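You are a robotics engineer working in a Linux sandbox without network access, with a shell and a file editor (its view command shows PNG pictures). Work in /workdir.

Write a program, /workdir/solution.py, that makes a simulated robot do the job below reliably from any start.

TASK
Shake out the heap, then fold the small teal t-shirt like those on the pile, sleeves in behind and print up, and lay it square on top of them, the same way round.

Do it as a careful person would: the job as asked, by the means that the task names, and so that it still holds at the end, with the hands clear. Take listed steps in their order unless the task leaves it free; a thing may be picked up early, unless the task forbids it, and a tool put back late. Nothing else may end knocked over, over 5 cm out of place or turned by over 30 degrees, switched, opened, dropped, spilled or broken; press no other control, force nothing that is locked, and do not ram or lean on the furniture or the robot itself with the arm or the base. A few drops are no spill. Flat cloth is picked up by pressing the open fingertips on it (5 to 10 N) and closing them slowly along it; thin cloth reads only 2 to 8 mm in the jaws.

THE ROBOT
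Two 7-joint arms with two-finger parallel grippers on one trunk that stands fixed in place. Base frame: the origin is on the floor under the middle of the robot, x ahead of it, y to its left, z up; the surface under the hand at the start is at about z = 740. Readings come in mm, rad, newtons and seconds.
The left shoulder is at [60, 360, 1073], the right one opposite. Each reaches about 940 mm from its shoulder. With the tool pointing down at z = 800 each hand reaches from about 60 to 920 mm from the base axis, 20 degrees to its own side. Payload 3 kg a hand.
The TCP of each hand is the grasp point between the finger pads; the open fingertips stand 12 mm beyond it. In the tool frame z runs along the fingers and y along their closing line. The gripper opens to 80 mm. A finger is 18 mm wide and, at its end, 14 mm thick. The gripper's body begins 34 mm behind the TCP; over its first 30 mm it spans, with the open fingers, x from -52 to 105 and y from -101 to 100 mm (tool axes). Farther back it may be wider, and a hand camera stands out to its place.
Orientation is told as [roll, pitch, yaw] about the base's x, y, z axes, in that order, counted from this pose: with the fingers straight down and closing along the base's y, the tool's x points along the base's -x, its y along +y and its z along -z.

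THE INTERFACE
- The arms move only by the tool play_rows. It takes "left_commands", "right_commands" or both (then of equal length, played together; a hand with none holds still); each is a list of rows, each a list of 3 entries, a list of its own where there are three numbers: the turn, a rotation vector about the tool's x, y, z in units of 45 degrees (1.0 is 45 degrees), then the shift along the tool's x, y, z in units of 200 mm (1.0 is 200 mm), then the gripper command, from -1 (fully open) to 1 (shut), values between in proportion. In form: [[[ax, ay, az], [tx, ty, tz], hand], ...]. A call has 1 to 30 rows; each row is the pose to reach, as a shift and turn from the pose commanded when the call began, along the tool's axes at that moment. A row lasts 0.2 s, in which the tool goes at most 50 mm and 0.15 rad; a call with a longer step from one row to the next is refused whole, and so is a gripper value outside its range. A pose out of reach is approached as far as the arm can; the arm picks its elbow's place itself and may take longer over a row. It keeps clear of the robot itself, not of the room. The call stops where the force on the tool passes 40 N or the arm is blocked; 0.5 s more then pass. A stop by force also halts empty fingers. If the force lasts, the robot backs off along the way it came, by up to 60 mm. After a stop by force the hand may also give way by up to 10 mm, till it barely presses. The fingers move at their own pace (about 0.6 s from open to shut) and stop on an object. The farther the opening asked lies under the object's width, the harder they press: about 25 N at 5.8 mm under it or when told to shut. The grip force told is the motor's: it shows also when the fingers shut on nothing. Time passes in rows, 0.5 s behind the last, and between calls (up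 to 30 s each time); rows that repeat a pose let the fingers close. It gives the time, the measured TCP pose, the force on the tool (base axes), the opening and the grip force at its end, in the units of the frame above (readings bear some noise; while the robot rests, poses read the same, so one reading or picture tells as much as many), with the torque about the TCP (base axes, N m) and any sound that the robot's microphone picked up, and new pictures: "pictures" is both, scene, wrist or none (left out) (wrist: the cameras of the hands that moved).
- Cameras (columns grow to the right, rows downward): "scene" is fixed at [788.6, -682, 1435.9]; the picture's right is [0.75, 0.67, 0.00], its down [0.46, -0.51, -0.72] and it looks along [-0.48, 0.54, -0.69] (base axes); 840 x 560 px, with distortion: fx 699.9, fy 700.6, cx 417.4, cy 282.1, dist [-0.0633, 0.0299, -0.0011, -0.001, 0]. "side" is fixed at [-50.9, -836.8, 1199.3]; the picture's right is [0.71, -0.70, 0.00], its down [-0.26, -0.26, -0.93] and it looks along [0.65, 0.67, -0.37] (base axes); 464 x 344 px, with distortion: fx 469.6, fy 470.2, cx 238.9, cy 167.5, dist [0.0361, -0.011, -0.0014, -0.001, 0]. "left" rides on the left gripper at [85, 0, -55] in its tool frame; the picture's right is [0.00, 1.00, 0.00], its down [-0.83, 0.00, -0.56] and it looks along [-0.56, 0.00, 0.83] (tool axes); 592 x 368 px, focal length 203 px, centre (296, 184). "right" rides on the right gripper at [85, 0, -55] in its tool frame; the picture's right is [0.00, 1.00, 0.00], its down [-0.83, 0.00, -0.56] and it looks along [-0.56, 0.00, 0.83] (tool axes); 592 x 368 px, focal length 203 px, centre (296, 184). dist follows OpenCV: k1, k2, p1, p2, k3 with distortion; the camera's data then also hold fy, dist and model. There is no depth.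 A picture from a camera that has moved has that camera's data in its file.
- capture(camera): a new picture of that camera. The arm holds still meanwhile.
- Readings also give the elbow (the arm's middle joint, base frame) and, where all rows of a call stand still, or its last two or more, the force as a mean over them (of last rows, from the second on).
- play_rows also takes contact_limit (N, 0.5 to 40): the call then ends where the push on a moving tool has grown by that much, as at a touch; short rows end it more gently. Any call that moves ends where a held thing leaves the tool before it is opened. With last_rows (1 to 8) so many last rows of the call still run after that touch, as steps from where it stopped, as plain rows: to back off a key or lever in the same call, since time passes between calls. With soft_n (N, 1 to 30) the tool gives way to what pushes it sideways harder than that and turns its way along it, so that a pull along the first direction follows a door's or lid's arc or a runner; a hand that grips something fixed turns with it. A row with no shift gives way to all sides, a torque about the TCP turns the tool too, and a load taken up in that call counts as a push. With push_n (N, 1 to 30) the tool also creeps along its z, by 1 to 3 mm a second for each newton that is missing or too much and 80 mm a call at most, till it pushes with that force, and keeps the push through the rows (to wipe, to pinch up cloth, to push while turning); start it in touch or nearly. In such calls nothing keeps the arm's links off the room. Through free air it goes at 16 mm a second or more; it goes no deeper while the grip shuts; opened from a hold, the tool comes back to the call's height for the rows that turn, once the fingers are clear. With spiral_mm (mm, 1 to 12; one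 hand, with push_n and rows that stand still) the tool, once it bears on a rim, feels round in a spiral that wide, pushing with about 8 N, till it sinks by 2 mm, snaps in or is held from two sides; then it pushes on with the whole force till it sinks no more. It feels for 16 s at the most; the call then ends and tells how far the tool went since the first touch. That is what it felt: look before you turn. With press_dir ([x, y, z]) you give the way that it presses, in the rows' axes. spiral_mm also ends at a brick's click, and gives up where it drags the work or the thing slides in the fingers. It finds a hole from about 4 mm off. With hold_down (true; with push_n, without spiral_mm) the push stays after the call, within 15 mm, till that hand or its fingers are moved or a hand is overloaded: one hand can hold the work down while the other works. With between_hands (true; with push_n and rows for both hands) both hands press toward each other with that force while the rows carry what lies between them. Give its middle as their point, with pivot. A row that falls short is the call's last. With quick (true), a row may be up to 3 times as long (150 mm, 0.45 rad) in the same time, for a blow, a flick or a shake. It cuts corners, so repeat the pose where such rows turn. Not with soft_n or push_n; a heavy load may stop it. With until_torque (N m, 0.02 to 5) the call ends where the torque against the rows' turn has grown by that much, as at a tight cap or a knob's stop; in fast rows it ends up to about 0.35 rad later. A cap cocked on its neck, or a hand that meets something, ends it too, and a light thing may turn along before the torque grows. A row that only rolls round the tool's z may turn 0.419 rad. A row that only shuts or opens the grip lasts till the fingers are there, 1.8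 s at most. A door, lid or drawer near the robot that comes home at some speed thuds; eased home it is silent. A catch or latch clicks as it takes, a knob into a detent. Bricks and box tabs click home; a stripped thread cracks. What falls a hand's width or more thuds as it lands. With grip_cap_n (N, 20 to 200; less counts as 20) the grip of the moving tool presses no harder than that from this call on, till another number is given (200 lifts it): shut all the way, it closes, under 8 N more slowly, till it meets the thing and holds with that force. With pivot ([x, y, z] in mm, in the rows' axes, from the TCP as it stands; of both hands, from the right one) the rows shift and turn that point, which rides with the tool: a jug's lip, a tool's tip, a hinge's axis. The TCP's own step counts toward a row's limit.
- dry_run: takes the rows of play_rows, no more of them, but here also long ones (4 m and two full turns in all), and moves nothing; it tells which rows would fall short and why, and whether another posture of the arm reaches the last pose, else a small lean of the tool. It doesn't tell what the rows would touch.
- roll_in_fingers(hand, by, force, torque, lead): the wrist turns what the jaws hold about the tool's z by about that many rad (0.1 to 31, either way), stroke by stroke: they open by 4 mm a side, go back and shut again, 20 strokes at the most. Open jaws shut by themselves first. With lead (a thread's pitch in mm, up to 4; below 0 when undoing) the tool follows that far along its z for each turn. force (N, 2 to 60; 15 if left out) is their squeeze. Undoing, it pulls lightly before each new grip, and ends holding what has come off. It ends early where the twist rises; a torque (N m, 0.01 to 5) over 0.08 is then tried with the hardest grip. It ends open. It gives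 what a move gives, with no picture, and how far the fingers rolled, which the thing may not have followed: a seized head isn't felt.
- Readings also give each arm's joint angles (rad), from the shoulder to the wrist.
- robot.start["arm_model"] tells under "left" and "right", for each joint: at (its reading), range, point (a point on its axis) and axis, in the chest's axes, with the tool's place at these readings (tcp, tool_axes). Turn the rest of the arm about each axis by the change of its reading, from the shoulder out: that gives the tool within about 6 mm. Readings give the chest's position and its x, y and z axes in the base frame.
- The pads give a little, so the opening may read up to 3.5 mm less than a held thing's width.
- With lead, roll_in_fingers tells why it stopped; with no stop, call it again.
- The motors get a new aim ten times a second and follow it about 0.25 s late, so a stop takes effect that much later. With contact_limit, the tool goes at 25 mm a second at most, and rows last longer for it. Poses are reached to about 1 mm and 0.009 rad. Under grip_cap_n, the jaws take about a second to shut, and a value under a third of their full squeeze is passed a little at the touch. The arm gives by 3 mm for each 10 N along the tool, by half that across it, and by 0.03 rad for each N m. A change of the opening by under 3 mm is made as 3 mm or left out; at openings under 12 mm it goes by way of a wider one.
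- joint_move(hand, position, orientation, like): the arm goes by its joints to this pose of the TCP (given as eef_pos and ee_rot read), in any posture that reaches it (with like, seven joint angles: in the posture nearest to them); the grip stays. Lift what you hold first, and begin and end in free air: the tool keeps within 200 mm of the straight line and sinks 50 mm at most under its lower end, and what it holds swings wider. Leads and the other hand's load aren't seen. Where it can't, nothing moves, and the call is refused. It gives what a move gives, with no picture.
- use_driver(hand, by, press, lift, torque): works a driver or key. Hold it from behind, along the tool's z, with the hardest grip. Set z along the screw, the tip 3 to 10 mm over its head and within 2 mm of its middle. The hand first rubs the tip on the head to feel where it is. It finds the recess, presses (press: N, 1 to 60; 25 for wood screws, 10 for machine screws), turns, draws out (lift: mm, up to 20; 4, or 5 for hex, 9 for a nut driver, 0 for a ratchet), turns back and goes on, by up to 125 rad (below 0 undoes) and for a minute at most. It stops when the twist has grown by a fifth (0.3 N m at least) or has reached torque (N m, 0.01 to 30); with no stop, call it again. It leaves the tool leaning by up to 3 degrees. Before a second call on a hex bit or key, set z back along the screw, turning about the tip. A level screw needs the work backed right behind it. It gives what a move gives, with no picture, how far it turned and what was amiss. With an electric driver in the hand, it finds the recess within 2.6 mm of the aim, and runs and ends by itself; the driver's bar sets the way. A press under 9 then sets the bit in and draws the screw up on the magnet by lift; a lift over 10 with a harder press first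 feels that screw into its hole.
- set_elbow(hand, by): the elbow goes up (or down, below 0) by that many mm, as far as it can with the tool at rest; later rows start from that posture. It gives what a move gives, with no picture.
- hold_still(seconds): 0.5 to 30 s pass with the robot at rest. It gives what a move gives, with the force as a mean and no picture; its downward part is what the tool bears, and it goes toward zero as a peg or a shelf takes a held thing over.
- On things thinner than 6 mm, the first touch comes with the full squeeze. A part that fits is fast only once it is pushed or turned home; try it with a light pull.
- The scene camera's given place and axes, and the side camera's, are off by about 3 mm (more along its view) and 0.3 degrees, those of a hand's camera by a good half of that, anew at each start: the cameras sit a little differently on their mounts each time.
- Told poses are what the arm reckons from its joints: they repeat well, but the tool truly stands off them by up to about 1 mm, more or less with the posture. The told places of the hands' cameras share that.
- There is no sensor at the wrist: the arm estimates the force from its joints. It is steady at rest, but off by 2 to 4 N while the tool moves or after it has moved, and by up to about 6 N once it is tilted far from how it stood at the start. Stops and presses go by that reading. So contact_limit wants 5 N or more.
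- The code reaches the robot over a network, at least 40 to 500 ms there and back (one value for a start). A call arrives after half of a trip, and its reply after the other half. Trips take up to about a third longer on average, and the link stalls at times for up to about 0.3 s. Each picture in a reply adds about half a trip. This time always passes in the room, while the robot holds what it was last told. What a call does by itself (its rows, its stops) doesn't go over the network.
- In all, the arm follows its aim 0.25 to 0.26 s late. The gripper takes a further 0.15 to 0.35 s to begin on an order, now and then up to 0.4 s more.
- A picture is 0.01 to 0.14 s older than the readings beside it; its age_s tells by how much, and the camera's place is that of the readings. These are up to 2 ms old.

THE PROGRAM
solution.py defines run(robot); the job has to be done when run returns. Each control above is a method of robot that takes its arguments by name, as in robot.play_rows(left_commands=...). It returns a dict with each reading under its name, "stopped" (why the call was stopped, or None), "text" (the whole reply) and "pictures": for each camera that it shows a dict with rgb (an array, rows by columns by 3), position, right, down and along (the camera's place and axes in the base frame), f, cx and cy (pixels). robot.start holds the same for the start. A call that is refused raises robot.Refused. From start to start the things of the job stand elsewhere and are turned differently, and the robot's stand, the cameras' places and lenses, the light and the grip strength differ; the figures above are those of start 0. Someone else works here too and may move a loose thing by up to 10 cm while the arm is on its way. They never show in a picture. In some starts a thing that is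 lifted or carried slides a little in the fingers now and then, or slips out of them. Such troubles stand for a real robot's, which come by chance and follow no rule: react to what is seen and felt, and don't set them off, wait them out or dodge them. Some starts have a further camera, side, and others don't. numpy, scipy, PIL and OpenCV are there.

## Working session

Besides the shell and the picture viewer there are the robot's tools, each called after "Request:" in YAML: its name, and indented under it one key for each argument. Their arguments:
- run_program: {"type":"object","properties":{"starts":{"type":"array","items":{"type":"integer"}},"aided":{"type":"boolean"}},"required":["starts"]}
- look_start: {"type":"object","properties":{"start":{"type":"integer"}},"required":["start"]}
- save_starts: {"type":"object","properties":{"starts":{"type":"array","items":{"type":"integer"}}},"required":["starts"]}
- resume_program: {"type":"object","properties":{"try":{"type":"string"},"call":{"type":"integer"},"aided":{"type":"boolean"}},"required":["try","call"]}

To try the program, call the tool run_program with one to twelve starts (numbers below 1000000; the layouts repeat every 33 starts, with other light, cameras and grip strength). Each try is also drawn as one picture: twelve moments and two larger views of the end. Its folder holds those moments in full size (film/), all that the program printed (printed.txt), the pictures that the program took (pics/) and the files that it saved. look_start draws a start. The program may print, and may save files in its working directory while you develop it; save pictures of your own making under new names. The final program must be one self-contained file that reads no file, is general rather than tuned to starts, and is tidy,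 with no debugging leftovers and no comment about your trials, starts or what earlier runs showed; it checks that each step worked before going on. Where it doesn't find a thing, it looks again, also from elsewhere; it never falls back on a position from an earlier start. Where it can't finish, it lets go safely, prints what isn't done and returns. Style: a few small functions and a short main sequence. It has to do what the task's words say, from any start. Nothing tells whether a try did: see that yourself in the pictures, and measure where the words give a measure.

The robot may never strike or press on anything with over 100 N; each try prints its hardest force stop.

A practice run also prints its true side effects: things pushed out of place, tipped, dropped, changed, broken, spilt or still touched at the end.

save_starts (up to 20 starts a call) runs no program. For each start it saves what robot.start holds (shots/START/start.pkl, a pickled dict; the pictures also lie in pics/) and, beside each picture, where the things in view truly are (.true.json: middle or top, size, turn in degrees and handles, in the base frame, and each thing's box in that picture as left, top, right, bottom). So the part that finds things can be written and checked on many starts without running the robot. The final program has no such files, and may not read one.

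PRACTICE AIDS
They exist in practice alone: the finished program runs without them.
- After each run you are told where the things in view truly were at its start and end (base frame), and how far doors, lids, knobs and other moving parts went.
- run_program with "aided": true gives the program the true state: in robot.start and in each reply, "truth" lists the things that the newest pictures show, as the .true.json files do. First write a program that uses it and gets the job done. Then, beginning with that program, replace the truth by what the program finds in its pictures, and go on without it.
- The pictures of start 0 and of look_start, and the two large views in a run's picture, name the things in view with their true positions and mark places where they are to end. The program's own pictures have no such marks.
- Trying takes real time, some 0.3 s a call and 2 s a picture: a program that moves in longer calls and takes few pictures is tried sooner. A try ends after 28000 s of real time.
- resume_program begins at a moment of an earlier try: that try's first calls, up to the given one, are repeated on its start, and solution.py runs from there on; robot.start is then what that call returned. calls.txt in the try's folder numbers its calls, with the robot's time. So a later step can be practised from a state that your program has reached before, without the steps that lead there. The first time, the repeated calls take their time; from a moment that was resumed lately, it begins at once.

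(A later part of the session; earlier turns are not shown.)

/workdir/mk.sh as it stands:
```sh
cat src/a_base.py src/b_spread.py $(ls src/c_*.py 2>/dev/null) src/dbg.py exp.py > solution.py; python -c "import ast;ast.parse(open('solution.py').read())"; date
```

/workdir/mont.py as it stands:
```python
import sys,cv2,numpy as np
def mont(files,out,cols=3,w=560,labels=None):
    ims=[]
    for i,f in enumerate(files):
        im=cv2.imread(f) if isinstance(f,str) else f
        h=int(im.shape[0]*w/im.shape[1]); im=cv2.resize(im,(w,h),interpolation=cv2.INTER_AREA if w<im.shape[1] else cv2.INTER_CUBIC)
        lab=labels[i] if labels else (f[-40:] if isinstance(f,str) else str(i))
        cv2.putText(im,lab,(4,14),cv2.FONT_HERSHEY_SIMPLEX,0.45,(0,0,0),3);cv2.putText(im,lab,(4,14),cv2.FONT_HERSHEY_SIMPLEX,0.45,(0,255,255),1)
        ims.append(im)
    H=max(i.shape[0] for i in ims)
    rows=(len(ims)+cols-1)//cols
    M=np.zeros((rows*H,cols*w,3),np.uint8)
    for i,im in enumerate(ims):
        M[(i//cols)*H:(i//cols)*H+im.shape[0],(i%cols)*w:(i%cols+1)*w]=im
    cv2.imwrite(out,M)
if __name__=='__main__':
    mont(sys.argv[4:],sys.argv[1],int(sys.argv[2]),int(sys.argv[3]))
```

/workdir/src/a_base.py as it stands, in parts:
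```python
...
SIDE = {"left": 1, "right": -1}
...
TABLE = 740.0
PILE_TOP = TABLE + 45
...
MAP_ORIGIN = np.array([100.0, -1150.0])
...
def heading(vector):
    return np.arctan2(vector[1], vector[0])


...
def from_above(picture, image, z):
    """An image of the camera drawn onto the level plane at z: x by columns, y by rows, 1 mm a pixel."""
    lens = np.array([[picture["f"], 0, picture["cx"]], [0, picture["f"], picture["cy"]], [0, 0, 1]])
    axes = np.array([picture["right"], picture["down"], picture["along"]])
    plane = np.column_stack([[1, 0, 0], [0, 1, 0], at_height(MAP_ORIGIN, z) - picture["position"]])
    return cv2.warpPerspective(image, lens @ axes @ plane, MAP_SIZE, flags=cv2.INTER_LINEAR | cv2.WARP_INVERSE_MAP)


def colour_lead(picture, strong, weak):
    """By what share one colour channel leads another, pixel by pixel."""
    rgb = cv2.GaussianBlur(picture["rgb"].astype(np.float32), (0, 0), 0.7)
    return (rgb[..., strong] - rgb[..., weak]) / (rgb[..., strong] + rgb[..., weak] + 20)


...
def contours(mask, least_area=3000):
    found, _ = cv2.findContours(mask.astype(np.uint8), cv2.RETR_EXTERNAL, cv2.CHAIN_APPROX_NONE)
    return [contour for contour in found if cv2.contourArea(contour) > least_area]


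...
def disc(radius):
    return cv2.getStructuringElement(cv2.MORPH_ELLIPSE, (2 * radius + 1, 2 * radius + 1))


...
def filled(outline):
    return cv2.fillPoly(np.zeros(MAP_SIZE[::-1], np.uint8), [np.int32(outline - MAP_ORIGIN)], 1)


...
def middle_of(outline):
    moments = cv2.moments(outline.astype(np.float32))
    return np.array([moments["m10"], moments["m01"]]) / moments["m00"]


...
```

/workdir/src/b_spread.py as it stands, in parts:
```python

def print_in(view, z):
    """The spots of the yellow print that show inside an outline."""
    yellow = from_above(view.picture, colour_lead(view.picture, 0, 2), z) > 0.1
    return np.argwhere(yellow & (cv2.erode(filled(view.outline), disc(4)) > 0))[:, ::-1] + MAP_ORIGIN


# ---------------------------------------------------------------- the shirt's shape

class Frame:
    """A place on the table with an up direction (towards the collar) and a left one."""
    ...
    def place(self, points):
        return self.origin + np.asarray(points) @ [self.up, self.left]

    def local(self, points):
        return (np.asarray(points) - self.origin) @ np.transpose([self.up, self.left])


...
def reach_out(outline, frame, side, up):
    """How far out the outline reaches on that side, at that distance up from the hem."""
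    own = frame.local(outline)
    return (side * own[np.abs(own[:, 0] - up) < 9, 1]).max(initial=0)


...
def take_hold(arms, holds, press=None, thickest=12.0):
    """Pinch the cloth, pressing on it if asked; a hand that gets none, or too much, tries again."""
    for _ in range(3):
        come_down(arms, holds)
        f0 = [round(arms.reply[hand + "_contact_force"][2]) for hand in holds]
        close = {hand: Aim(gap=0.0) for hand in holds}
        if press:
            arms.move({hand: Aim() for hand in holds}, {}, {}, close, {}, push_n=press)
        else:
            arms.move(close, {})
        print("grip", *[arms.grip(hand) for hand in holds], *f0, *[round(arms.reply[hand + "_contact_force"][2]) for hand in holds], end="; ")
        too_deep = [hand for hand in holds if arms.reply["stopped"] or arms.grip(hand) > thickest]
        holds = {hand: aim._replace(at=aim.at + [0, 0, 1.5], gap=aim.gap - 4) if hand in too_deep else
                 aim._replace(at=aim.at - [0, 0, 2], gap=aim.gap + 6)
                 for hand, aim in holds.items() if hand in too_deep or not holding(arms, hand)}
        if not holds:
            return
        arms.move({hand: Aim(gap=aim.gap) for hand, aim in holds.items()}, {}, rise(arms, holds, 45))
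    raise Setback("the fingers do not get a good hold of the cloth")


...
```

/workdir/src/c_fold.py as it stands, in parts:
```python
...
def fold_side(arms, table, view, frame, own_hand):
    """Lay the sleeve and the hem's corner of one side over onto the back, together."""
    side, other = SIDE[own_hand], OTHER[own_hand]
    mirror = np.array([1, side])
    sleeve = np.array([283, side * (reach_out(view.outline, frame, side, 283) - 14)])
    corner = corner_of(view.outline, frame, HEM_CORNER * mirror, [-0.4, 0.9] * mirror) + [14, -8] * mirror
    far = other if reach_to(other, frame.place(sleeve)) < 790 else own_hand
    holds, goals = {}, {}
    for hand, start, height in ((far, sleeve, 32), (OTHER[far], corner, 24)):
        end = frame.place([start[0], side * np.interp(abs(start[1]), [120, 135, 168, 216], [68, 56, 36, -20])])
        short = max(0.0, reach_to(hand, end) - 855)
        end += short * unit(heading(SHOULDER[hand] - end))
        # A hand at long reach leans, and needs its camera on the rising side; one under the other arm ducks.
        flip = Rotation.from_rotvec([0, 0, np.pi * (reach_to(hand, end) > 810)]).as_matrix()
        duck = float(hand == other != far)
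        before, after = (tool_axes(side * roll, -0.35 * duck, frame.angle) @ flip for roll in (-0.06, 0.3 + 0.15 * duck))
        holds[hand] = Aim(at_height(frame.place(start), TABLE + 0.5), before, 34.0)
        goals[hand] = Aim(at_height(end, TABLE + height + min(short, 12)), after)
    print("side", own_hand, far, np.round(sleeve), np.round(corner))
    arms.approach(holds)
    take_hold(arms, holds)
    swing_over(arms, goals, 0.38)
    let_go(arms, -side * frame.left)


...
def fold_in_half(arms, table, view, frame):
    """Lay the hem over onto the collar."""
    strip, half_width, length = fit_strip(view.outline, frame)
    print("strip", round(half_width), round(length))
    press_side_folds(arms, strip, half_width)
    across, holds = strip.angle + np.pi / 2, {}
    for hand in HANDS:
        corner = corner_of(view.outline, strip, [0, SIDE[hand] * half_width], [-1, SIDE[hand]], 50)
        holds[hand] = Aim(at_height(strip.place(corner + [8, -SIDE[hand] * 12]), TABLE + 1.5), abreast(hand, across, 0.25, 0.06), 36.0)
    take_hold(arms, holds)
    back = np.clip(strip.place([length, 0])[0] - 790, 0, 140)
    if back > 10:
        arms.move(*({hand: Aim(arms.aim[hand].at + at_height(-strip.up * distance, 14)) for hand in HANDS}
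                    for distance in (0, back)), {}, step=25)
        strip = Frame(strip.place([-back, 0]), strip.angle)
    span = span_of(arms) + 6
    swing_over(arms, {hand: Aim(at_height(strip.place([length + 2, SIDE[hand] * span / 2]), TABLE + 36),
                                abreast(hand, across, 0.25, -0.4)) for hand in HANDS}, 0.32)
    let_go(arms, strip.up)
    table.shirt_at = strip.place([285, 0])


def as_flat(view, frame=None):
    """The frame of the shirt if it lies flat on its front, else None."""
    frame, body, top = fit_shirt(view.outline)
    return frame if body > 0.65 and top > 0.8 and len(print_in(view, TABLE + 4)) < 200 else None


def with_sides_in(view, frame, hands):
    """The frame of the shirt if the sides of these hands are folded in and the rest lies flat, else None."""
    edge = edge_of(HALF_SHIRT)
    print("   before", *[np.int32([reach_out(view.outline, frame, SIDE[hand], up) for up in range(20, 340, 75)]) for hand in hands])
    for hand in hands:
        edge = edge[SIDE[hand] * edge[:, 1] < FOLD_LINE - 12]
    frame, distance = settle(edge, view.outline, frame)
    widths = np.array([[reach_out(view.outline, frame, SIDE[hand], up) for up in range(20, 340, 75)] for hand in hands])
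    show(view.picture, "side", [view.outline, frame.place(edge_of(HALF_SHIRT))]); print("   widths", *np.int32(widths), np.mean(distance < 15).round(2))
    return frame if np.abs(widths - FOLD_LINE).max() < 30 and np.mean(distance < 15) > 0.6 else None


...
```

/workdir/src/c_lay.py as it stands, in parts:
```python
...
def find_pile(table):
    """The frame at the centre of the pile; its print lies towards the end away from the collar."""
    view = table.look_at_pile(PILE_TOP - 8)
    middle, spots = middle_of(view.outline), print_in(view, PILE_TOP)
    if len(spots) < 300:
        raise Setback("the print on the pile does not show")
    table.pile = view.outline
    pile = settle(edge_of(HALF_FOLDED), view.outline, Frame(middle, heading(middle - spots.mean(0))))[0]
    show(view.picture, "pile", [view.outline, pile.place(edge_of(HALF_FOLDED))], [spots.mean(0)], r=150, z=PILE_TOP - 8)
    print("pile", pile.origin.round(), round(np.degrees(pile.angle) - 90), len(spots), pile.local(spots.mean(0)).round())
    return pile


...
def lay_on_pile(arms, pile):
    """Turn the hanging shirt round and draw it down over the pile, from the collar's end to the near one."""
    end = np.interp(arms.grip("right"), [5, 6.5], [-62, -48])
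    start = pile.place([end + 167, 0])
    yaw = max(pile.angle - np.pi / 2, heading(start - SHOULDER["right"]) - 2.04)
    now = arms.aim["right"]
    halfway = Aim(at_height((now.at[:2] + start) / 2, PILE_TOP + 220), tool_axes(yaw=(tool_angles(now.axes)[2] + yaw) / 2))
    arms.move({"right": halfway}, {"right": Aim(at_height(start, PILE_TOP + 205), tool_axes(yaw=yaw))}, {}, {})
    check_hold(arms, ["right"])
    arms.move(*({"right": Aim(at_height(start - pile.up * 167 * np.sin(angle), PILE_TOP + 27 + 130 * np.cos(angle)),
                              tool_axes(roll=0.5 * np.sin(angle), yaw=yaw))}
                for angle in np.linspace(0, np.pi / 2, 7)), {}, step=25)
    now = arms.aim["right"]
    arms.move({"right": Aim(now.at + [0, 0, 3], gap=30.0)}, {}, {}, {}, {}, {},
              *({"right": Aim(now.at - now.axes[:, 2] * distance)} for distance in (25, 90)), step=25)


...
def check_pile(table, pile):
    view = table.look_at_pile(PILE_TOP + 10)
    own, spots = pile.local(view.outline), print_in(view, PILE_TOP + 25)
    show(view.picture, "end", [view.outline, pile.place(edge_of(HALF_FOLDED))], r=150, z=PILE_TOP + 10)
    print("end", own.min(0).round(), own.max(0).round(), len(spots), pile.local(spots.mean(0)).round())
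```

View /workdir/tmp/a.png

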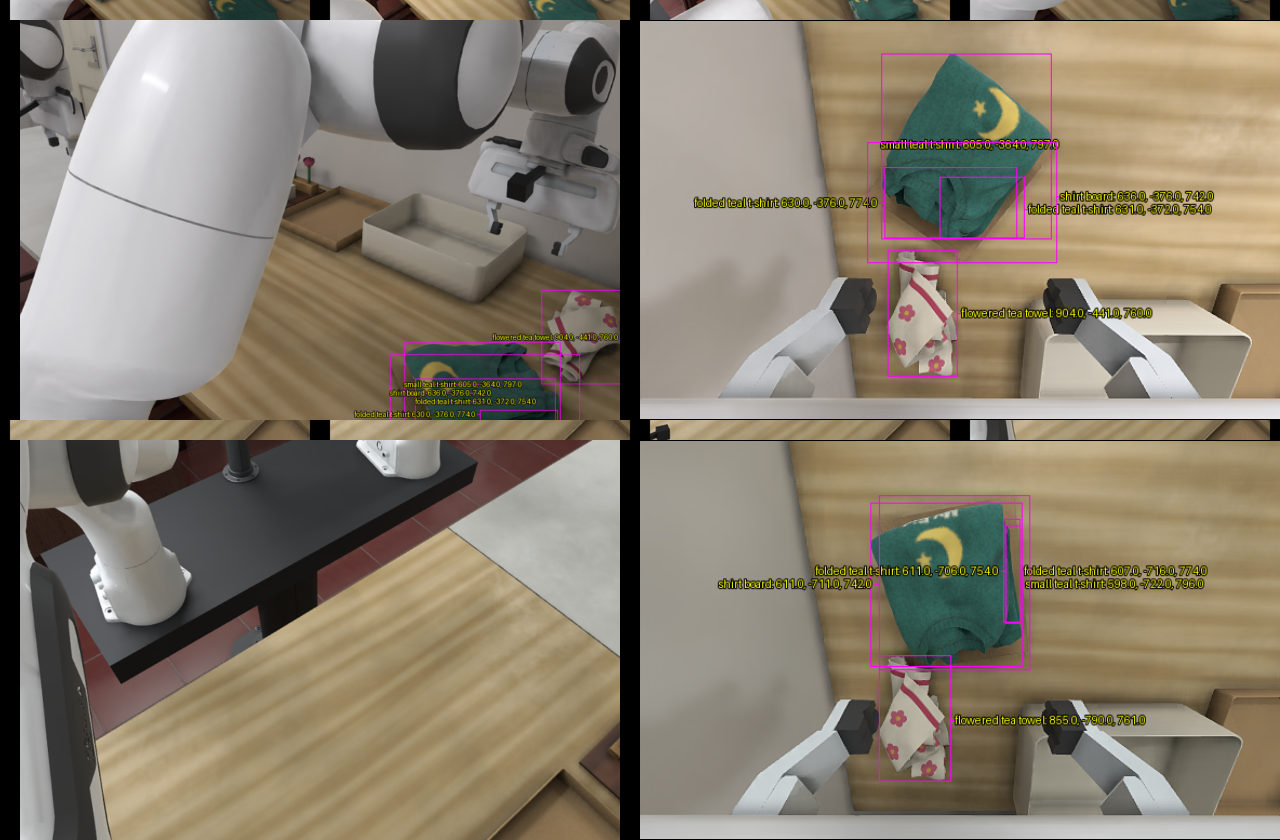

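```bash
cd /workdir && python - <<'E'
p='src/c_fold.py'; s=open(p).read()
s=s.replace("""        end = frame.place([start[0], side * np.interp(abs(start[1]), [120, 135, 168, 216], [68, 56, 36, -20])])
""","""        end = frame.place([start[0], side * (np.interp(abs(start[1]), [120, 135, 168, 216], [58, 46, 34, -18]) + slide)])
""")
s=s.replace("""    holds, goals = {}, {}
    for hand, start, height in ((far""","""    # The pinch draws a shirt that still lies open a little towards that side.
    holds, goals, slide = {}, {}, 14 * (own_hand == "left")
    for hand, start, height in ((far""")
s=s.replace("TABLE + height + min(short, 12))","TABLE + height + 5 * duck + min(short, 12))")
s=s.replace("strip.place([length + 2, SIDE","strip.place([length - 2, SIDE")
open(p,'w').write(s)
p='src/c_lay.py'; s=open(p).read()
s=s.replace("[5, 6.5], [-62, -48]","[5, 6.5, 9.8, 10.6], [-60, -46, -46, -32]")
open(p,'w').write(s)
p='src/b_spread.py'; s=open(p).read()
old=s[s.index("def print_in("):s.index("# ---------------------------------------------------------------- the shirt's shape")]
s=s.replace(old,'''def print_in(view, z):
    """The middle of the yellow moon of the print, if it shows inside the outline; else None."""
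    inside = cv2.erode(cv2.morphologyEx(filled(view.outline), cv2.MORPH_CLOSE, disc(14)), disc(4))
    found = contours((from_above(view.picture, colour_lead(view.picture, 0, 2), z) > 0.1) & (inside > 0), 500)
    moons = [contour for contour in found if cv2.contourArea(contour) < 2500 and min(cv2.minAreaRect(contour)[1]) > 25]
    return middle_of(max(moons, key=cv2.contourArea)[:, 0] + MAP_ORIGIN) if moons else None


''')
open(p,'w').write(s)
p='src/c_fold.py'; s=open(p).read()
s=s.replace("len(print_in(view, TABLE + 4)) < 200","print_in(view, TABLE + 4) is None")
open(p,'w').write(s)
p='src/c_lay.py'; s=open(p).read()
s=s.replace("middle, spots = middle_of(view.outline), print_in(view, PILE_TOP)\n    if len(spots) < 300:","middle, moon = middle_of(view.outline), print_in(view, PILE_TOP)\n    if moon is None:")
s=s.replace("heading(middle - spots.mean(0))","heading(middle - moon) + 0.15").replace("[spots.mean(0)]","[moon]").replace("len(spots), pile.local(spots.mean(0)).round())","pile.local(moon).round())")
s=s.replace("own, spots = pile.local(view.outline), print_in(view, PILE_TOP + 25)","own, moon = pile.local(view.outline), print_in(view, PILE_TOP + 20)")
open(p,'w').write(s)
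p='src/b_spread.py'; s=open(p).read()
s=s.replace('''        f0 = [round(arms.reply[hand + "_contact_force"][2]) for hand in holds]\n''','').replace(''', *f0, *[round(arms.reply[hand + "_contact_force"][2]) for hand in holds], end''',', end')
open(p,'w').write(s)
p='src/c_fold.py'; s=open(p).read()
s=s.replace('''    print("   before", *[np.int32([reach_out(view.outline, frame, SIDE[hand], up) for up in range(20, 340, 75)]) for hand in hands])\n''','')
s=s.replace('''print("side", own_hand, far, np.round(sleeve), np.round(corner))''','''print("far", far, end=" ")''')
open(p,'w').write(s)
E
sh mk.sh
```

```text
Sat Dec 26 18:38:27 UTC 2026
```

Request:
run_program:
  starts: [145,146,147,148,149,150,151,152,153,154]

```text
start 145: the program ran to its end; ended at 275 s after 116 calls; force stops 0; side effects: none; picture: runs/076_start145/film.png
truly, at the start (base frame, mm): small teal t-shirt middle [617.0, -76.0, 774.0], its own corners (two of the hem, then the upper outer ends) [[719.0, -72.0, 743.0], [630.0, -43.0, 741.0], [570.0, 12.0, 744.0], [623.0, -177.0, 741.0]], the middle of its top edge [514.0, -90.0, 751.0], 23% lying open; folded teal t-shirt middle [555.0, -304.0, 774.0], turned -89.0 degrees; folded teal t-shirt middle [561.0, -299.0, 754.0], turned -92.0 degrees; shirt board middle [560.0, -300.0, 742.0], turned -91.0 degrees
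truly, at the end (base frame, mm): small teal t-shirt middle [540.0, -309.0, 796.0], its own corners (two of the hem, then the upper outer ends) [[648.0, -264.0, 801.0], [646.0, -387.0, 789.0], [530.0, -302.0, 794.0], [528.0, -357.0, 794.0]], the middle of its top edge [634.0, -305.0, 790.0], 28% lying open; folded teal t-shirt middle [555.0, -303.0, 774.0], turned -89.0 degrees; folded teal t-shirt middle [562.0, -299.0, 754.0], turned -92.0 degrees; shirt board middle [560.0, -300.0, 742.0], turned -91.0 degrees; flowered tea towel middle [904.0, -441.0, 760.0], its own corners [[1024.0, -444.0, 741.0], [942.0, -389.0, 741.0], [787.0, -489.0, 741.0], [873.0, -388.0, 769.0]], 17% lying open
front 333.0 lane 109.0
grip 3.6 3.1; span 429 [3.6, 3.1]
lay 1.0 0.0 [494.  96.]
grip 2.6 2.9; hem 126 278 263
lay 1.0 1.0 [364. 114.]
far left grip 2.6 2.6;    widths [85 86 85 84 83] 1.0
far left grip 5.4 2.6;    widths [80 83 84 83 82] [95 95 92 86 85] 1.0
strip 87 384
grip 3.2 5.1; packet 89 199 0.92
pile [ 556. -304.] -90 [-58.  11.]
grip 9.0; end [-101.  -94.] [98. 88.] [-60.  15.]

start 146: the program ran to its end; ended at 56 s after 29 calls; force stops 0; side effects: none; picture: runs/076_start146/film.png
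truly, at the start (base frame, mm): small teal t-shirt middle [566.0, -187.0, 774.0], its own corners (two of the hem, then the upper outer ends) [[664.0, -159.0, 743.0], [572.0, -152.0, 741.0], [500.0, -112.0, 744.0], [598.0, -283.0, 746.0]], the middle of its top edge [470.0, -224.0, 751.0], 23% lying open; folded teal t-shirt middle [543.0, -388.0, 775.0], turned -86.0 degrees; folded teal t-shirt middle [548.0, -381.0, 754.0], turned -88.0 degrees; shirt board middle [548.0, -384.0, 742.0], turned -87.0 degrees
truly, at the end (base frame, mm): small teal t-shirt middle [635.0, 7.0, 751.0], its own corners (two of the hem, then the upper outer ends) [[522.0, -132.0, 749.0], [471.0, 121.0, 742.0], [699.0, 231.0, 751.0], [639.0, -188.0, 757.0]], the middle of its top edge [610.0, 29.0, 752.0], 58% lying open; shirt board middle [548.0, -383.0, 742.0], turned -87.0 degrees; folded teal t-shirt middle [607.0, -316.0, 754.0], turned -82.0 degrees; folded teal t-shirt middle [587.0, -179.0, 777.0], turned -16.0 degrees
front 279.0 lane 31.0
grip 2.5 3.7; span 427 [2.5, 3.7]
lay 0.42 0.02 [ 504. -103.]
FAIL Setback('the shirt does not lie flat') ['spread_out'] call 29

start 147: the program ran to its end; ended at 244 s after 116 calls; force stops 0; side effects: none; picture: runs/076_start147/film.png
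truly, at the start (base frame, mm): small teal t-shirt middle [447.0, -481.0, 774.0], its own corners (two of the hem, then the upper outer ends) [[530.0, -422.0, 743.0], [441.0, -446.0, 741.0], [360.0, -432.0, 744.0], [507.0, -563.0, 741.0]], the middle of its top edge [368.0, -548.0, 751.0], 23% lying open; folded teal t-shirt middle [460.0, -734.0, 774.0], turned -94.0 degrees; folded teal t-shirt middle [465.0, -729.0, 754.0], turned -97.0 degrees; shirt board middle [465.0, -730.0, 742.0], turned -96.0 degrees; wooden greeting tag middle [774.0, 65.0, 769.0], turned -90.0 degrees; posy block middle [862.0, 65.0, 766.0], turned -90.0 degrees
truly, at the end (base frame, mm): small teal t-shirt middle [438.0, -737.0, 796.0], its own corners (two of the hem, then the upper outer ends) [[544.0, -705.0, 792.0], [529.0, -779.0, 795.0], [451.0, -707.0, 797.0], [432.0, -767.0, 792.0]], the middle of its top edge [535.0, -753.0, 788.0], 28% lying open; folded teal t-shirt middle [460.0, -734.0, 774.0], turned -94.0 degrees; folded teal t-shirt middle [465.0, -729.0, 754.0], turned -97.0 degrees; shirt board middle [465.0, -731.0, 742.0], turned -96.0 degrees; flowered tea towel middle [805.0, -841.0, 760.0], its own corners [[924.0, -844.0, 741.0], [843.0, -788.0, 741.0], [688.0, -888.0, 741.0], [773.0, -787.0, 769.0]], 17% lying open
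front 230.0 lane -96.0
grip 2.4 2.4; span 429 [2.4, 2.4]
lay 1.0 0.0 [ 377. -108.]
grip 1.8 1.8; hem 97 276 271
lay 1.0 1.0 [277. -95.]
far right grip 2.1 2.1;    widths [90 92 94 96 94] 1.0
far right grip 3.0 2.4;    widths [80 84 87 90 89] [94 98 95 92 93] 1.0
strip 91 392
grip 2.4 3.0; packet 94 200 0.93
pile [ 456. -735.] -96 [-58.  10.]
grip 8.1; end [-108. -101.] [92. 90.] [-61.  10.]

start 148: the program ran to its end; ended at 273 s after 117 calls; force stops 0; side effects: none; picture: runs/076_start148/film.png
truly, at the start (base frame, mm): small teal t-shirt middle [737.0, -220.0, 774.0], its own corners (two of the hem, then the upper outer ends) [[824.0, -166.0, 743.0], [733.0, -185.0, 741.0], [653.0, -166.0, 744.0], [793.0, -305.0, 741.0]], the middle of its top edge [655.0, -282.0, 751.0], 23% lying open; folded teal t-shirt middle [700.0, -492.0, 774.0], turned -66.0 degrees; folded teal t-shirt middle [701.0, -482.0, 754.0], turned -68.0 degrees; shirt board middle [703.0, -487.0, 742.0], turned -67.0 degrees
truly, at the end (base frame, mm): small teal t-shirt middle [688.0, -503.0, 795.0], its own corners (two of the hem, then the upper outer ends) [[772.0, -421.0, 792.0], [799.0, -496.0, 792.0], [673.0, -488.0, 798.0], [706.0, -546.0, 795.0]], the middle of its top edge [771.0, -472.0, 792.0], 27% lying open; folded teal t-shirt middle [700.0, -492.0, 774.0], turned -66.0 degrees; folded teal t-shirt middle [702.0, -482.0, 754.0], turned -68.0 degrees; shirt board middle [703.0, -487.0, 742.0], turned -67.0 degrees; flowered tea towel middle [1054.0, -590.0, 760.0], its own corners [[1174.0, -593.0, 741.0], [1092.0, -538.0, 741.0], [938.0, -638.0, 741.0], [1023.0, -537.0, 769.0]], 17% lying open
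front 476.0 lane 0.0
grip 2.6 3.1; span 431 [2.6, 3.1]
lay 1.0 0.0 [608. -12.]
grip 2.6 2.3; hem 112 290 268
lay 1.0 1.0 [492.   3.]
far left grip 4.7 2.6;    widths [78 79 78 77 78] 1.0
far right grip 3.1 2.3;    widths [72 75 75 76 78] [91 93 90 86 86] 1.0
strip 83 387
grip 4.2 3.4; packet 85 207 0.94
pile [ 699. -494.] -67 [-57.  10.]
grip 9.1; end [-101.  -91.] [97. 83.] [-61.   8.]

start 149: the program ran to its end; ended at 285 s after 116 calls; force stops 0; side effects: none; picture: runs/076_start149/film.png
truly, at the start (base frame, mm): small teal t-shirt middle [400.0, -168.0, 774.0], its own corners (two of the hem, then the upper outer ends) [[492.0, -125.0, 743.0], [400.0, -132.0, 741.0], [323.0, -104.0, 744.0], [444.0, -259.0, 741.0]], the middle of its top edge [310.0, -219.0, 751.0], 23% lying open; folded teal t-shirt middle [499.0, -430.0, 774.0], turned -82.0 degrees; folded teal t-shirt middle [504.0, -421.0, 754.0], turned -84.0 degrees; shirt board middle [503.0, -426.0, 742.0], turned -83.0 degrees
truly, at the end (base frame, mm): small teal t-shirt middle [487.0, -439.0, 796.0], its own corners (two of the hem, then the upper outer ends) [[590.0, -386.0, 798.0], [595.0, -465.0, 799.0], [483.0, -408.0, 798.0], [492.0, -483.0, 797.0]], the middle of its top edge [581.0, -434.0, 799.0], 27% lying open; folded teal t-shirt middle [499.0, -431.0, 774.0], turned -82.0 degrees; folded teal t-shirt middle [504.0, -421.0, 754.0], turned -84.0 degrees; shirt board middle [503.0, -426.0, 742.0], turned -83.0 degrees; flowered tea towel middle [804.0, -541.0, 760.0], its own corners [[924.0, -544.0, 741.0], [842.0, -488.0, 741.0], [688.0, -588.0, 741.0], [773.0, -487.0, 769.0]], 17% lying open
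front 233.0 lane 0.0
grip 2.3 2.7; span 429 [2.3, 2.7]
lay 1.0 0.0 [380. -15.]
grip 2.5 2.3; hem 97 281 272
lay 1.0 1.0 [280.   4.]
far right grip 3.6 2.3;    widths [83 86 86 86 86] 0.99
far left grip 4.8 2.3;    widths [74 77 77 76 77] [93 95 94 93 94] 0.98
strip 86 392
grip 3.1 3.4; packet 89 208 0.89
pile [ 499. -432.] -83 [-57.  10.]
grip 9.0; end [-97. -95.] [96. 81.] [-58.   8.]

start 150: the program ran to its end; ended at 286 s after 117 calls; force stops 0; side effects: none; picture: runs/076_start150/film.png
truly, at the start (base frame, mm): small teal t-shirt middle [693.0, -97.0, 774.0], its own corners (two of the hem, then the upper outer ends) [[789.0, -63.0, 743.0], [696.0, -62.0, 741.0], [622.0, -26.0, 744.0], [729.0, -192.0, 741.0]], the middle of its top edge [599.0, -140.0, 751.0], 23% lying open; folded teal t-shirt middle [819.0, -377.0, 774.0], turned -105.0 degrees; folded teal t-shirt middle [823.0, -374.0, 754.0], turned -107.0 degrees; shirt board middle [825.0, -375.0, 742.0], turned -106.0 degrees
truly, at the end (base frame, mm): small teal t-shirt middle [802.0, -373.0, 795.0], its own corners (two of the hem, then the upper outer ends) [[924.0, -361.0, 799.0], [899.0, -472.0, 797.0], [812.0, -334.0, 798.0], [792.0, -419.0, 796.0]], the middle of its top edge [885.0, -391.0, 794.0], 29% lying open; folded teal t-shirt middle [820.0, -377.0, 774.0], turned -105.0 degrees; folded teal t-shirt middle [824.0, -374.0, 754.0], turned -107.0 degrees; shirt board middle [825.0, -375.0, 742.0], turned -106.0 degrees; flowered tea towel middle [1104.0, -440.0, 760.0], its own corners [[1224.0, -443.0, 741.0], [1142.0, -388.0, 741.0], [988.0, -488.0, 741.0], [1073.0, -387.0, 769.0]], 17% lying open
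front 526.0 lane 47.0
grip 2.5 2.2; span 429 [2.5, 2.2]
lay 1.0 0.0 [609.  35.]
grip 2.5 2.8; hem 68 294 276
lay 1.0 1.0 [536.  48.]
far left grip 3.1 2.2;    widths [88 91 90 88 88] 1.0
far right grip 2.2 2.2;   [63] right hand out of reach, approached as far as the arm can row 9 (row 9: the arm would meet the other arm; short by 4.0 mm and 0.0 rad)
  [64] right hand out of reach, approached as far as the arm can row 2 (row 2: the arm would meet the other arm; short by 5.0 mm and 0.035 rad)
   widths [82 85 85 83 82] [87 88 88 87 88] 0.98
strip 86 387
grip 3.4 4.3; packet 88 209 0.93
pile [ 815. -376.] -106 [-59.  11.]
grip 9.3; end [-104.  -92.] [109.  89.] [-75.  16.]

start 151: the program ran to its end; ended at 269 s after 116 calls; force stops 0; side effects: none; picture: runs/076_start151/film.png
truly, at the start (base frame, mm): small teal t-shirt middle [644.0, -130.0, 774.0], its own corners (two of the hem, then the upper outer ends) [[735.0, -83.0, 743.0], [643.0, -94.0, 741.0], [565.0, -69.0, 744.0], [692.0, -219.0, 741.0]], the middle of its top edge [557.0, -185.0, 751.0], 23% lying open; folded teal t-shirt middle [611.0, -417.0, 774.0], turned -120.0 degrees; folded teal t-shirt middle [613.0, -413.0, 754.0], turned -122.0 degrees; shirt board middle [617.0, -416.0, 742.0], turned -121.0 degrees
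truly, at the end (base frame, mm): small teal t-shirt middle [597.0, -416.0, 796.0], its own corners (two of the hem, then the upper outer ends) [[717.0, -434.0, 799.0], [676.0, -500.0, 794.0], [600.0, -387.0, 799.0], [572.0, -451.0, 794.0]], the middle of its top edge [677.0, -464.0, 797.0], 27% lying open; folded teal t-shirt middle [611.0, -417.0, 774.0], turned -120.0 degrees; folded teal t-shirt middle [613.0, -413.0, 754.0], turned -122.0 degrees; shirt board middle [617.0, -416.0, 742.0], turned -121.0 degrees; flowered tea towel middle [954.0, -490.0, 760.0], its own corners [[1074.0, -494.0, 741.0], [992.0, -438.0, 741.0], [838.0, -538.0, 741.0], [923.0, -437.0, 769.0]], 17% lying open
front 383.0 lane 13.0
grip 2.6 2.9; span 429 [2.6, 2.9]
lay 1.0 0.0 [531.  -6.]
grip 2.6 2.9; hem 117 286 274
lay 1.0 1.0 [412.  13.]
far left grip 5.4 2.2;    widths [83 84 83 82 82] 0.99
far right grip 2.6 2.2;    widths [75 77 77 75 76] [96 97 95 92 93] 0.97
strip 85 388
grip 3.2 3.2; packet 89 206 0.94
pile [ 612. -419.] -121 [-58.   9.]
grip 9.6; end [-98. -97.] [100.  81.] [-63.   3.]

start 152: the program ran to its end; ended at 323 s after 134 calls; force stops 0; side effects: none; picture: runs/076_start152/film.png
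truly, at the start (base frame, mm): small teal t-shirt middle [630.0, -130.0, 774.0], its own corners (two of the hem, then the upper outer ends) [[715.0, -74.0, 743.0], [625.0, -95.0, 741.0], [545.0, -78.0, 744.0], [687.0, -214.0, 741.0]], the middle of its top edge [549.0, -194.0, 751.0], 23% lying open; folded teal t-shirt middle [679.0, -405.0, 774.0], turned -101.0 degrees; folded teal t-shirt middle [683.0, -401.0, 754.0], turned -104.0 degrees; shirt board middle [684.0, -402.0, 742.0], turned -102.0 degrees
truly, at the end (base frame, mm): small teal t-shirt middle [688.0, -408.0, 796.0], its own corners (two of the hem, then the upper outer ends) [[790.0, -373.0, 788.0], [764.0, -481.0, 773.0], [788.0, -467.0, 760.0], [639.0, -358.0, 796.0]], the middle of its top edge [737.0, -434.0, 796.0], 28% lying open; folded teal t-shirt middle [679.0, -405.0, 774.0], turned -101.0 degrees; folded teal t-shirt middle [683.0, -401.0, 754.0], turned -104.0 degrees; shirt board middle [685.0, -402.0, 742.0], turned -102.0 degrees; flowered tea towel middle [954.0, -491.0, 760.0], its own corners [[1074.0, -494.0, 741.0], [992.0, -439.0, 741.0], [837.0, -539.0, 741.0], [923.0, -438.0, 769.0]], 17% lying open
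front 383.0 lane 14.0
grip 2.3 2.0; span 427 [2.3, 2.0]
lay 1.0 0.0 [528.  -1.]
grip 2.6 2.6; hem 114 286 272
lay 1.0 0.68 [408.  19.]
grip 3.6 3.0; hem -6 365 273
lay 1.0 1.0 [405.  13.]
far left grip 4.0 2.3;    widths [89 92 91 86 86] 0.92
far right grip 2.3 2.3;    widths [76 81 81 80 80] [93 98 97 93 96] 1.0
strip 88 394
grip 3.0 3.3; packet 89 215 0.86
pile [ 676. -406.] -103 [-57.   9.]
grip 7.9; end [ -93. -105.] [122.  89.] [-60.   9.]

start 153: the program ran to its end; ended at 281 s after 132 calls; force stops 0; side effects: none; picture: runs/076_start153/film.png
truly, at the start (base frame, mm): small teal t-shirt middle [508.0, -84.0, 774.0], its own corners (two of the hem, then the upper outer ends) [[595.0, -30.0, 743.0], [504.0, -49.0, 741.0], [424.0, -30.0, 744.0], [564.0, -169.0, 741.0]], the middle of its top edge [426.0, -146.0, 751.0], 23% lying open; folded teal t-shirt middle [576.0, -337.0, 774.0], turned -94.0 degrees; folded teal t-shirt middle [581.0, -332.0, 754.0], turned -96.0 degrees; shirt board middle [581.0, -333.0, 742.0], turned -95.0 degrees
truly, at the end (base frame, mm): small teal t-shirt middle [560.0, -341.0, 796.0], its own corners (two of the hem, then the upper outer ends) [[680.0, -299.0, 790.0], [663.0, -402.0, 795.0], [545.0, -378.0, 797.0], [524.0, -297.0, 798.0]], the middle of its top edge [654.0, -355.0, 792.0], 28% lying open; folded teal t-shirt middle [576.0, -337.0, 774.0], turned -94.0 degrees; folded teal t-shirt middle [581.0, -332.0, 754.0], turned -96.0 degrees; shirt board middle [581.0, -333.0, 742.0], turned -95.0 degrees; flowered tea towel middle [904.0, -441.0, 760.0], its own corners [[1024.0, -444.0, 741.0], [942.0, -388.0, 741.0], [788.0, -488.0, 741.0], [873.0, -387.0, 769.0]], 17%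 lying open
front 330.0 lane 74.0
grip 2.3 1.9; span 429 [2.3, 1.9]
lay 1.0 0.0 [477.  60.]
grip 1.9 2.3; hem 112 277 273
lay 1.0 0.64 [363.  76.]
grip 1.9 3.4; hem -2 367 277
lay 1.0 1.0 [356.  72.]
far left grip 6.1 2.3;    widths [81 84 84 83 84] 0.89
far left grip 3.0 2.3;    widths [72 75 75 74 74] [95 97 94 92 95] 0.93
strip 85 393
grip 3.0 3.0; packet 87 211 0.89
pile [ 575. -337.] -95 [-57.  10.]
grip 8.7; end [-99. -95.] [98. 83.] [-63.   8.]

start 154: the program ran to its end; ended at 249 s after 116 calls; force stops 0; side effects: none; picture: runs/076_start154/film.png
truly, at the start (base frame, mm): small teal t-shirt middle [505.0, -82.0, 774.0], its own corners (two of the hem, then the upper outer ends) [[589.0, -24.0, 743.0], [499.0, -47.0, 741.0], [418.0, -32.0, 744.0], [564.0, -165.0, 741.0]], the middle of its top edge [425.0, -147.0, 751.0], 23% lying open; folded teal t-shirt middle [510.0, -351.0, 774.0], turned -104.0 degrees; folded teal t-shirt middle [515.0, -348.0, 754.0], turned -106.0 degrees; shirt board middle [516.0, -349.0, 742.0], turned -105.0 degrees
truly, at the end (base frame, mm): small teal t-shirt middle [499.0, -360.0, 794.0], its own corners (two of the hem, then the upper outer ends) [[622.0, -333.0, 796.0], [591.0, -447.0, 787.0], [500.0, -343.0, 795.0], [478.0, -379.0, 792.0]], the middle of its top edge [587.0, -389.0, 793.0], 30% lying open; folded teal t-shirt middle [511.0, -351.0, 774.0], turned -104.0 degrees; folded teal t-shirt middle [515.0, -348.0, 754.0], turned -106.0 degrees; shirt board middle [517.0, -349.0, 742.0], turned -105.0 degrees; flowered tea towel middle [804.0, -441.0, 760.0], its own corners [[924.0, -444.0, 741.0], [842.0, -388.0, 741.0], [688.0, -488.0, 741.0], [773.0, -387.0,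 769.0]], 17% lying open
front 231.0 lane 69.0
grip 2.1 1.8; span 428 [2.1, 1.8]
lay 1.0 0.0 [371.  47.]
grip 1.8 1.8; hem 90 287 274
lay 1.0 1.0 [275.  77.]
far left grip 2.4 2.4;    widths [86 87 87 86 86] 1.0
far left grip 2.7 2.4;    widths [75 78 79 77 78] [97 98 97 97 99] 1.0
strip 88 394
grip 3.6 2.7; packet 91 208 0.91
pile [ 511. -352.] -105 [-57.  10.]
grip 8.1; end [ -95. -107.] [104.  82.] [-56.   1.]
```

```bash
cd /workdir && python mont.py tmp/a.png 6 320 $(ls runs/076_*/d*end.jpg) $(ls runs/076_start15[23]/d03*) runs/075_start143/d03* $(ls runs/076_start15[0234]/d*packet*) runs/076_start152/d0[456]* runs/076_start153/d06* runs/076_start154/d05* runs/076_start145/d05* runs/076_start145/d06*  runs/076_start146/d01*
```

```text
(no output)
```

View /workdir/tmp/a.png

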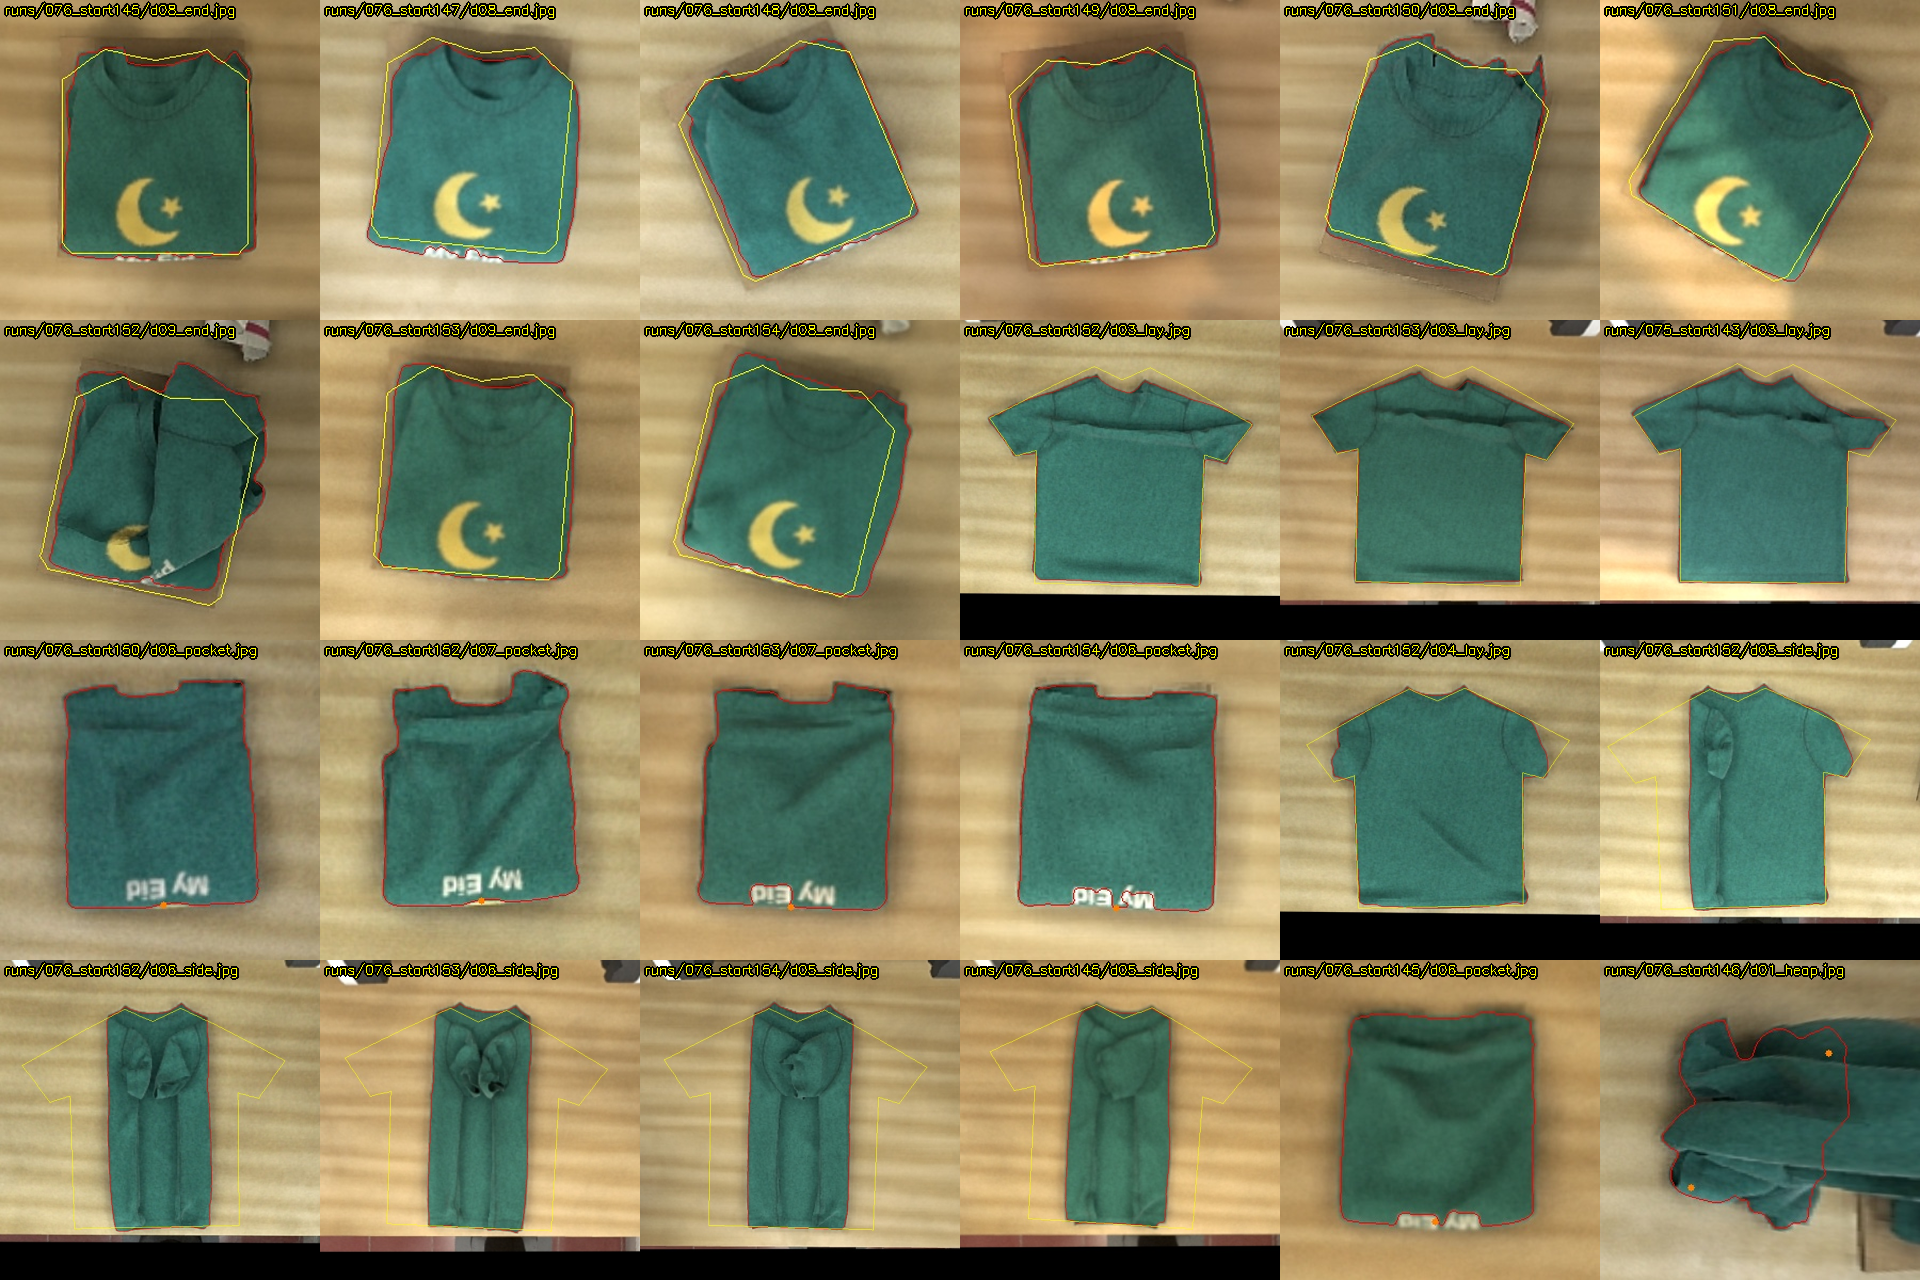

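```bash
cd /workdir && ls runs/076_start146/pics runs/076_start146/film; cat runs/076_start146/calls.txt | tr '\n' ';'; python - <<'E'
import cv2,numpy as np,glob
fs=sorted(glob.glob('runs/076_start146/pics/0*_right.png'))[1:5]
a=np.hstack([np.clip(cv2.imread(f)[:,60:540]*1.4,0,255).astype(np.uint8) for f in fs])
fs=sorted(glob.glob('runs/076_start146/film/*.png'))[4:10]
ims=[cv2.resize(cv2.imread(f),(640,426)) for f in fs]
cv2.imwrite('tmp/a.png',np.vstack([a,np.hstack(ims[:3]),np.hstack(ims[3:])]))
E
tail -n 32 runs/076_start152/calls.txt | tr '\n' ';'
```

```text
runs/076_start146/film:
00_0s.png
01_6s.png
02_16s.png
03_16s.png
04_22s.png
05_27s.png
06_35s.png
07_42s.png
08_47s.png
09_47s.png
10_54s.png
11_56s.png

runs/076_start146/pics:
000_left.json
000_left.png
000_right.json
000_right.png
000_scene.json
000_scene.png
000_side.json
000_side.png
003_left.json
003_left.png
007_right.json
007_right.png
009_right.json
009_right.png
013_left.json
013_left.png
014_right.json
014_right.png
017_left.json
017_left.png
018_right.json
018_right.png
037_left.json
037_left.png
1 1.3 s joint_move;2 3.0 s joint_move;3 3.1 s capture;4 5.8 s joint_move;5 7.9 s joint_move;6 8.1 s capture;7 10.7 s joint_move;8 10.8 s capture;9 15.7 s joint_move;10 18.8 s joint_move;11 19.0 s capture;12 19.2 s capture;13 21.7 s play_rows;14 21.9 s capture;15 22.1 s capture;16 24.3 s play_rows;17 27.2 s play_rows;18 31.2 s play_rows;19 35.0 s play_rows;20 35.9 s play_rows;21 37.7 s play_rows;22 41.8 s play_rows;23 44.2 s play_rows;24 45.6 s play_rows;25 47.2 s play_rows;26 50.0 s joint_move;27 53.7 s joint_move;28 55.4 s play_rows;29 55.5 s capture;103 253.5 s joint_move;104 257.3 s joint_move;105 258.9 s play_rows;106 259.2 s capture;107 261.8 s joint_move;108 264.1 s play_rows;109 267.7 s play_rows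;110 270.3 s play_rows;111 276.8 s play_rows;112 280.6 s play_rows;113 283.4 s play_rows;114 285.7 s joint_move;115 287.1 s play_rows;116 289.2 s play_rows;117 291.0 s play_rows;118 293.2 s play_rows;119 295.1 s play_rows;120 297.2 s play_rows;121 299.0 s play_rows;122 301.0 s play_rows;123 303.0 s play_rows;124 305.2 s play_rows;125 307.1 s play_rows;126 309.2 s play_rows;127 310.9 s play_rows;128 313.0 s play_rows;129 314.8 s play_rows;130 316.9 s play_rows;131 318.3 s play_rows;132 320.5 s joint_move;133 322.3 s play_rows;134 322.6 s capture;
```

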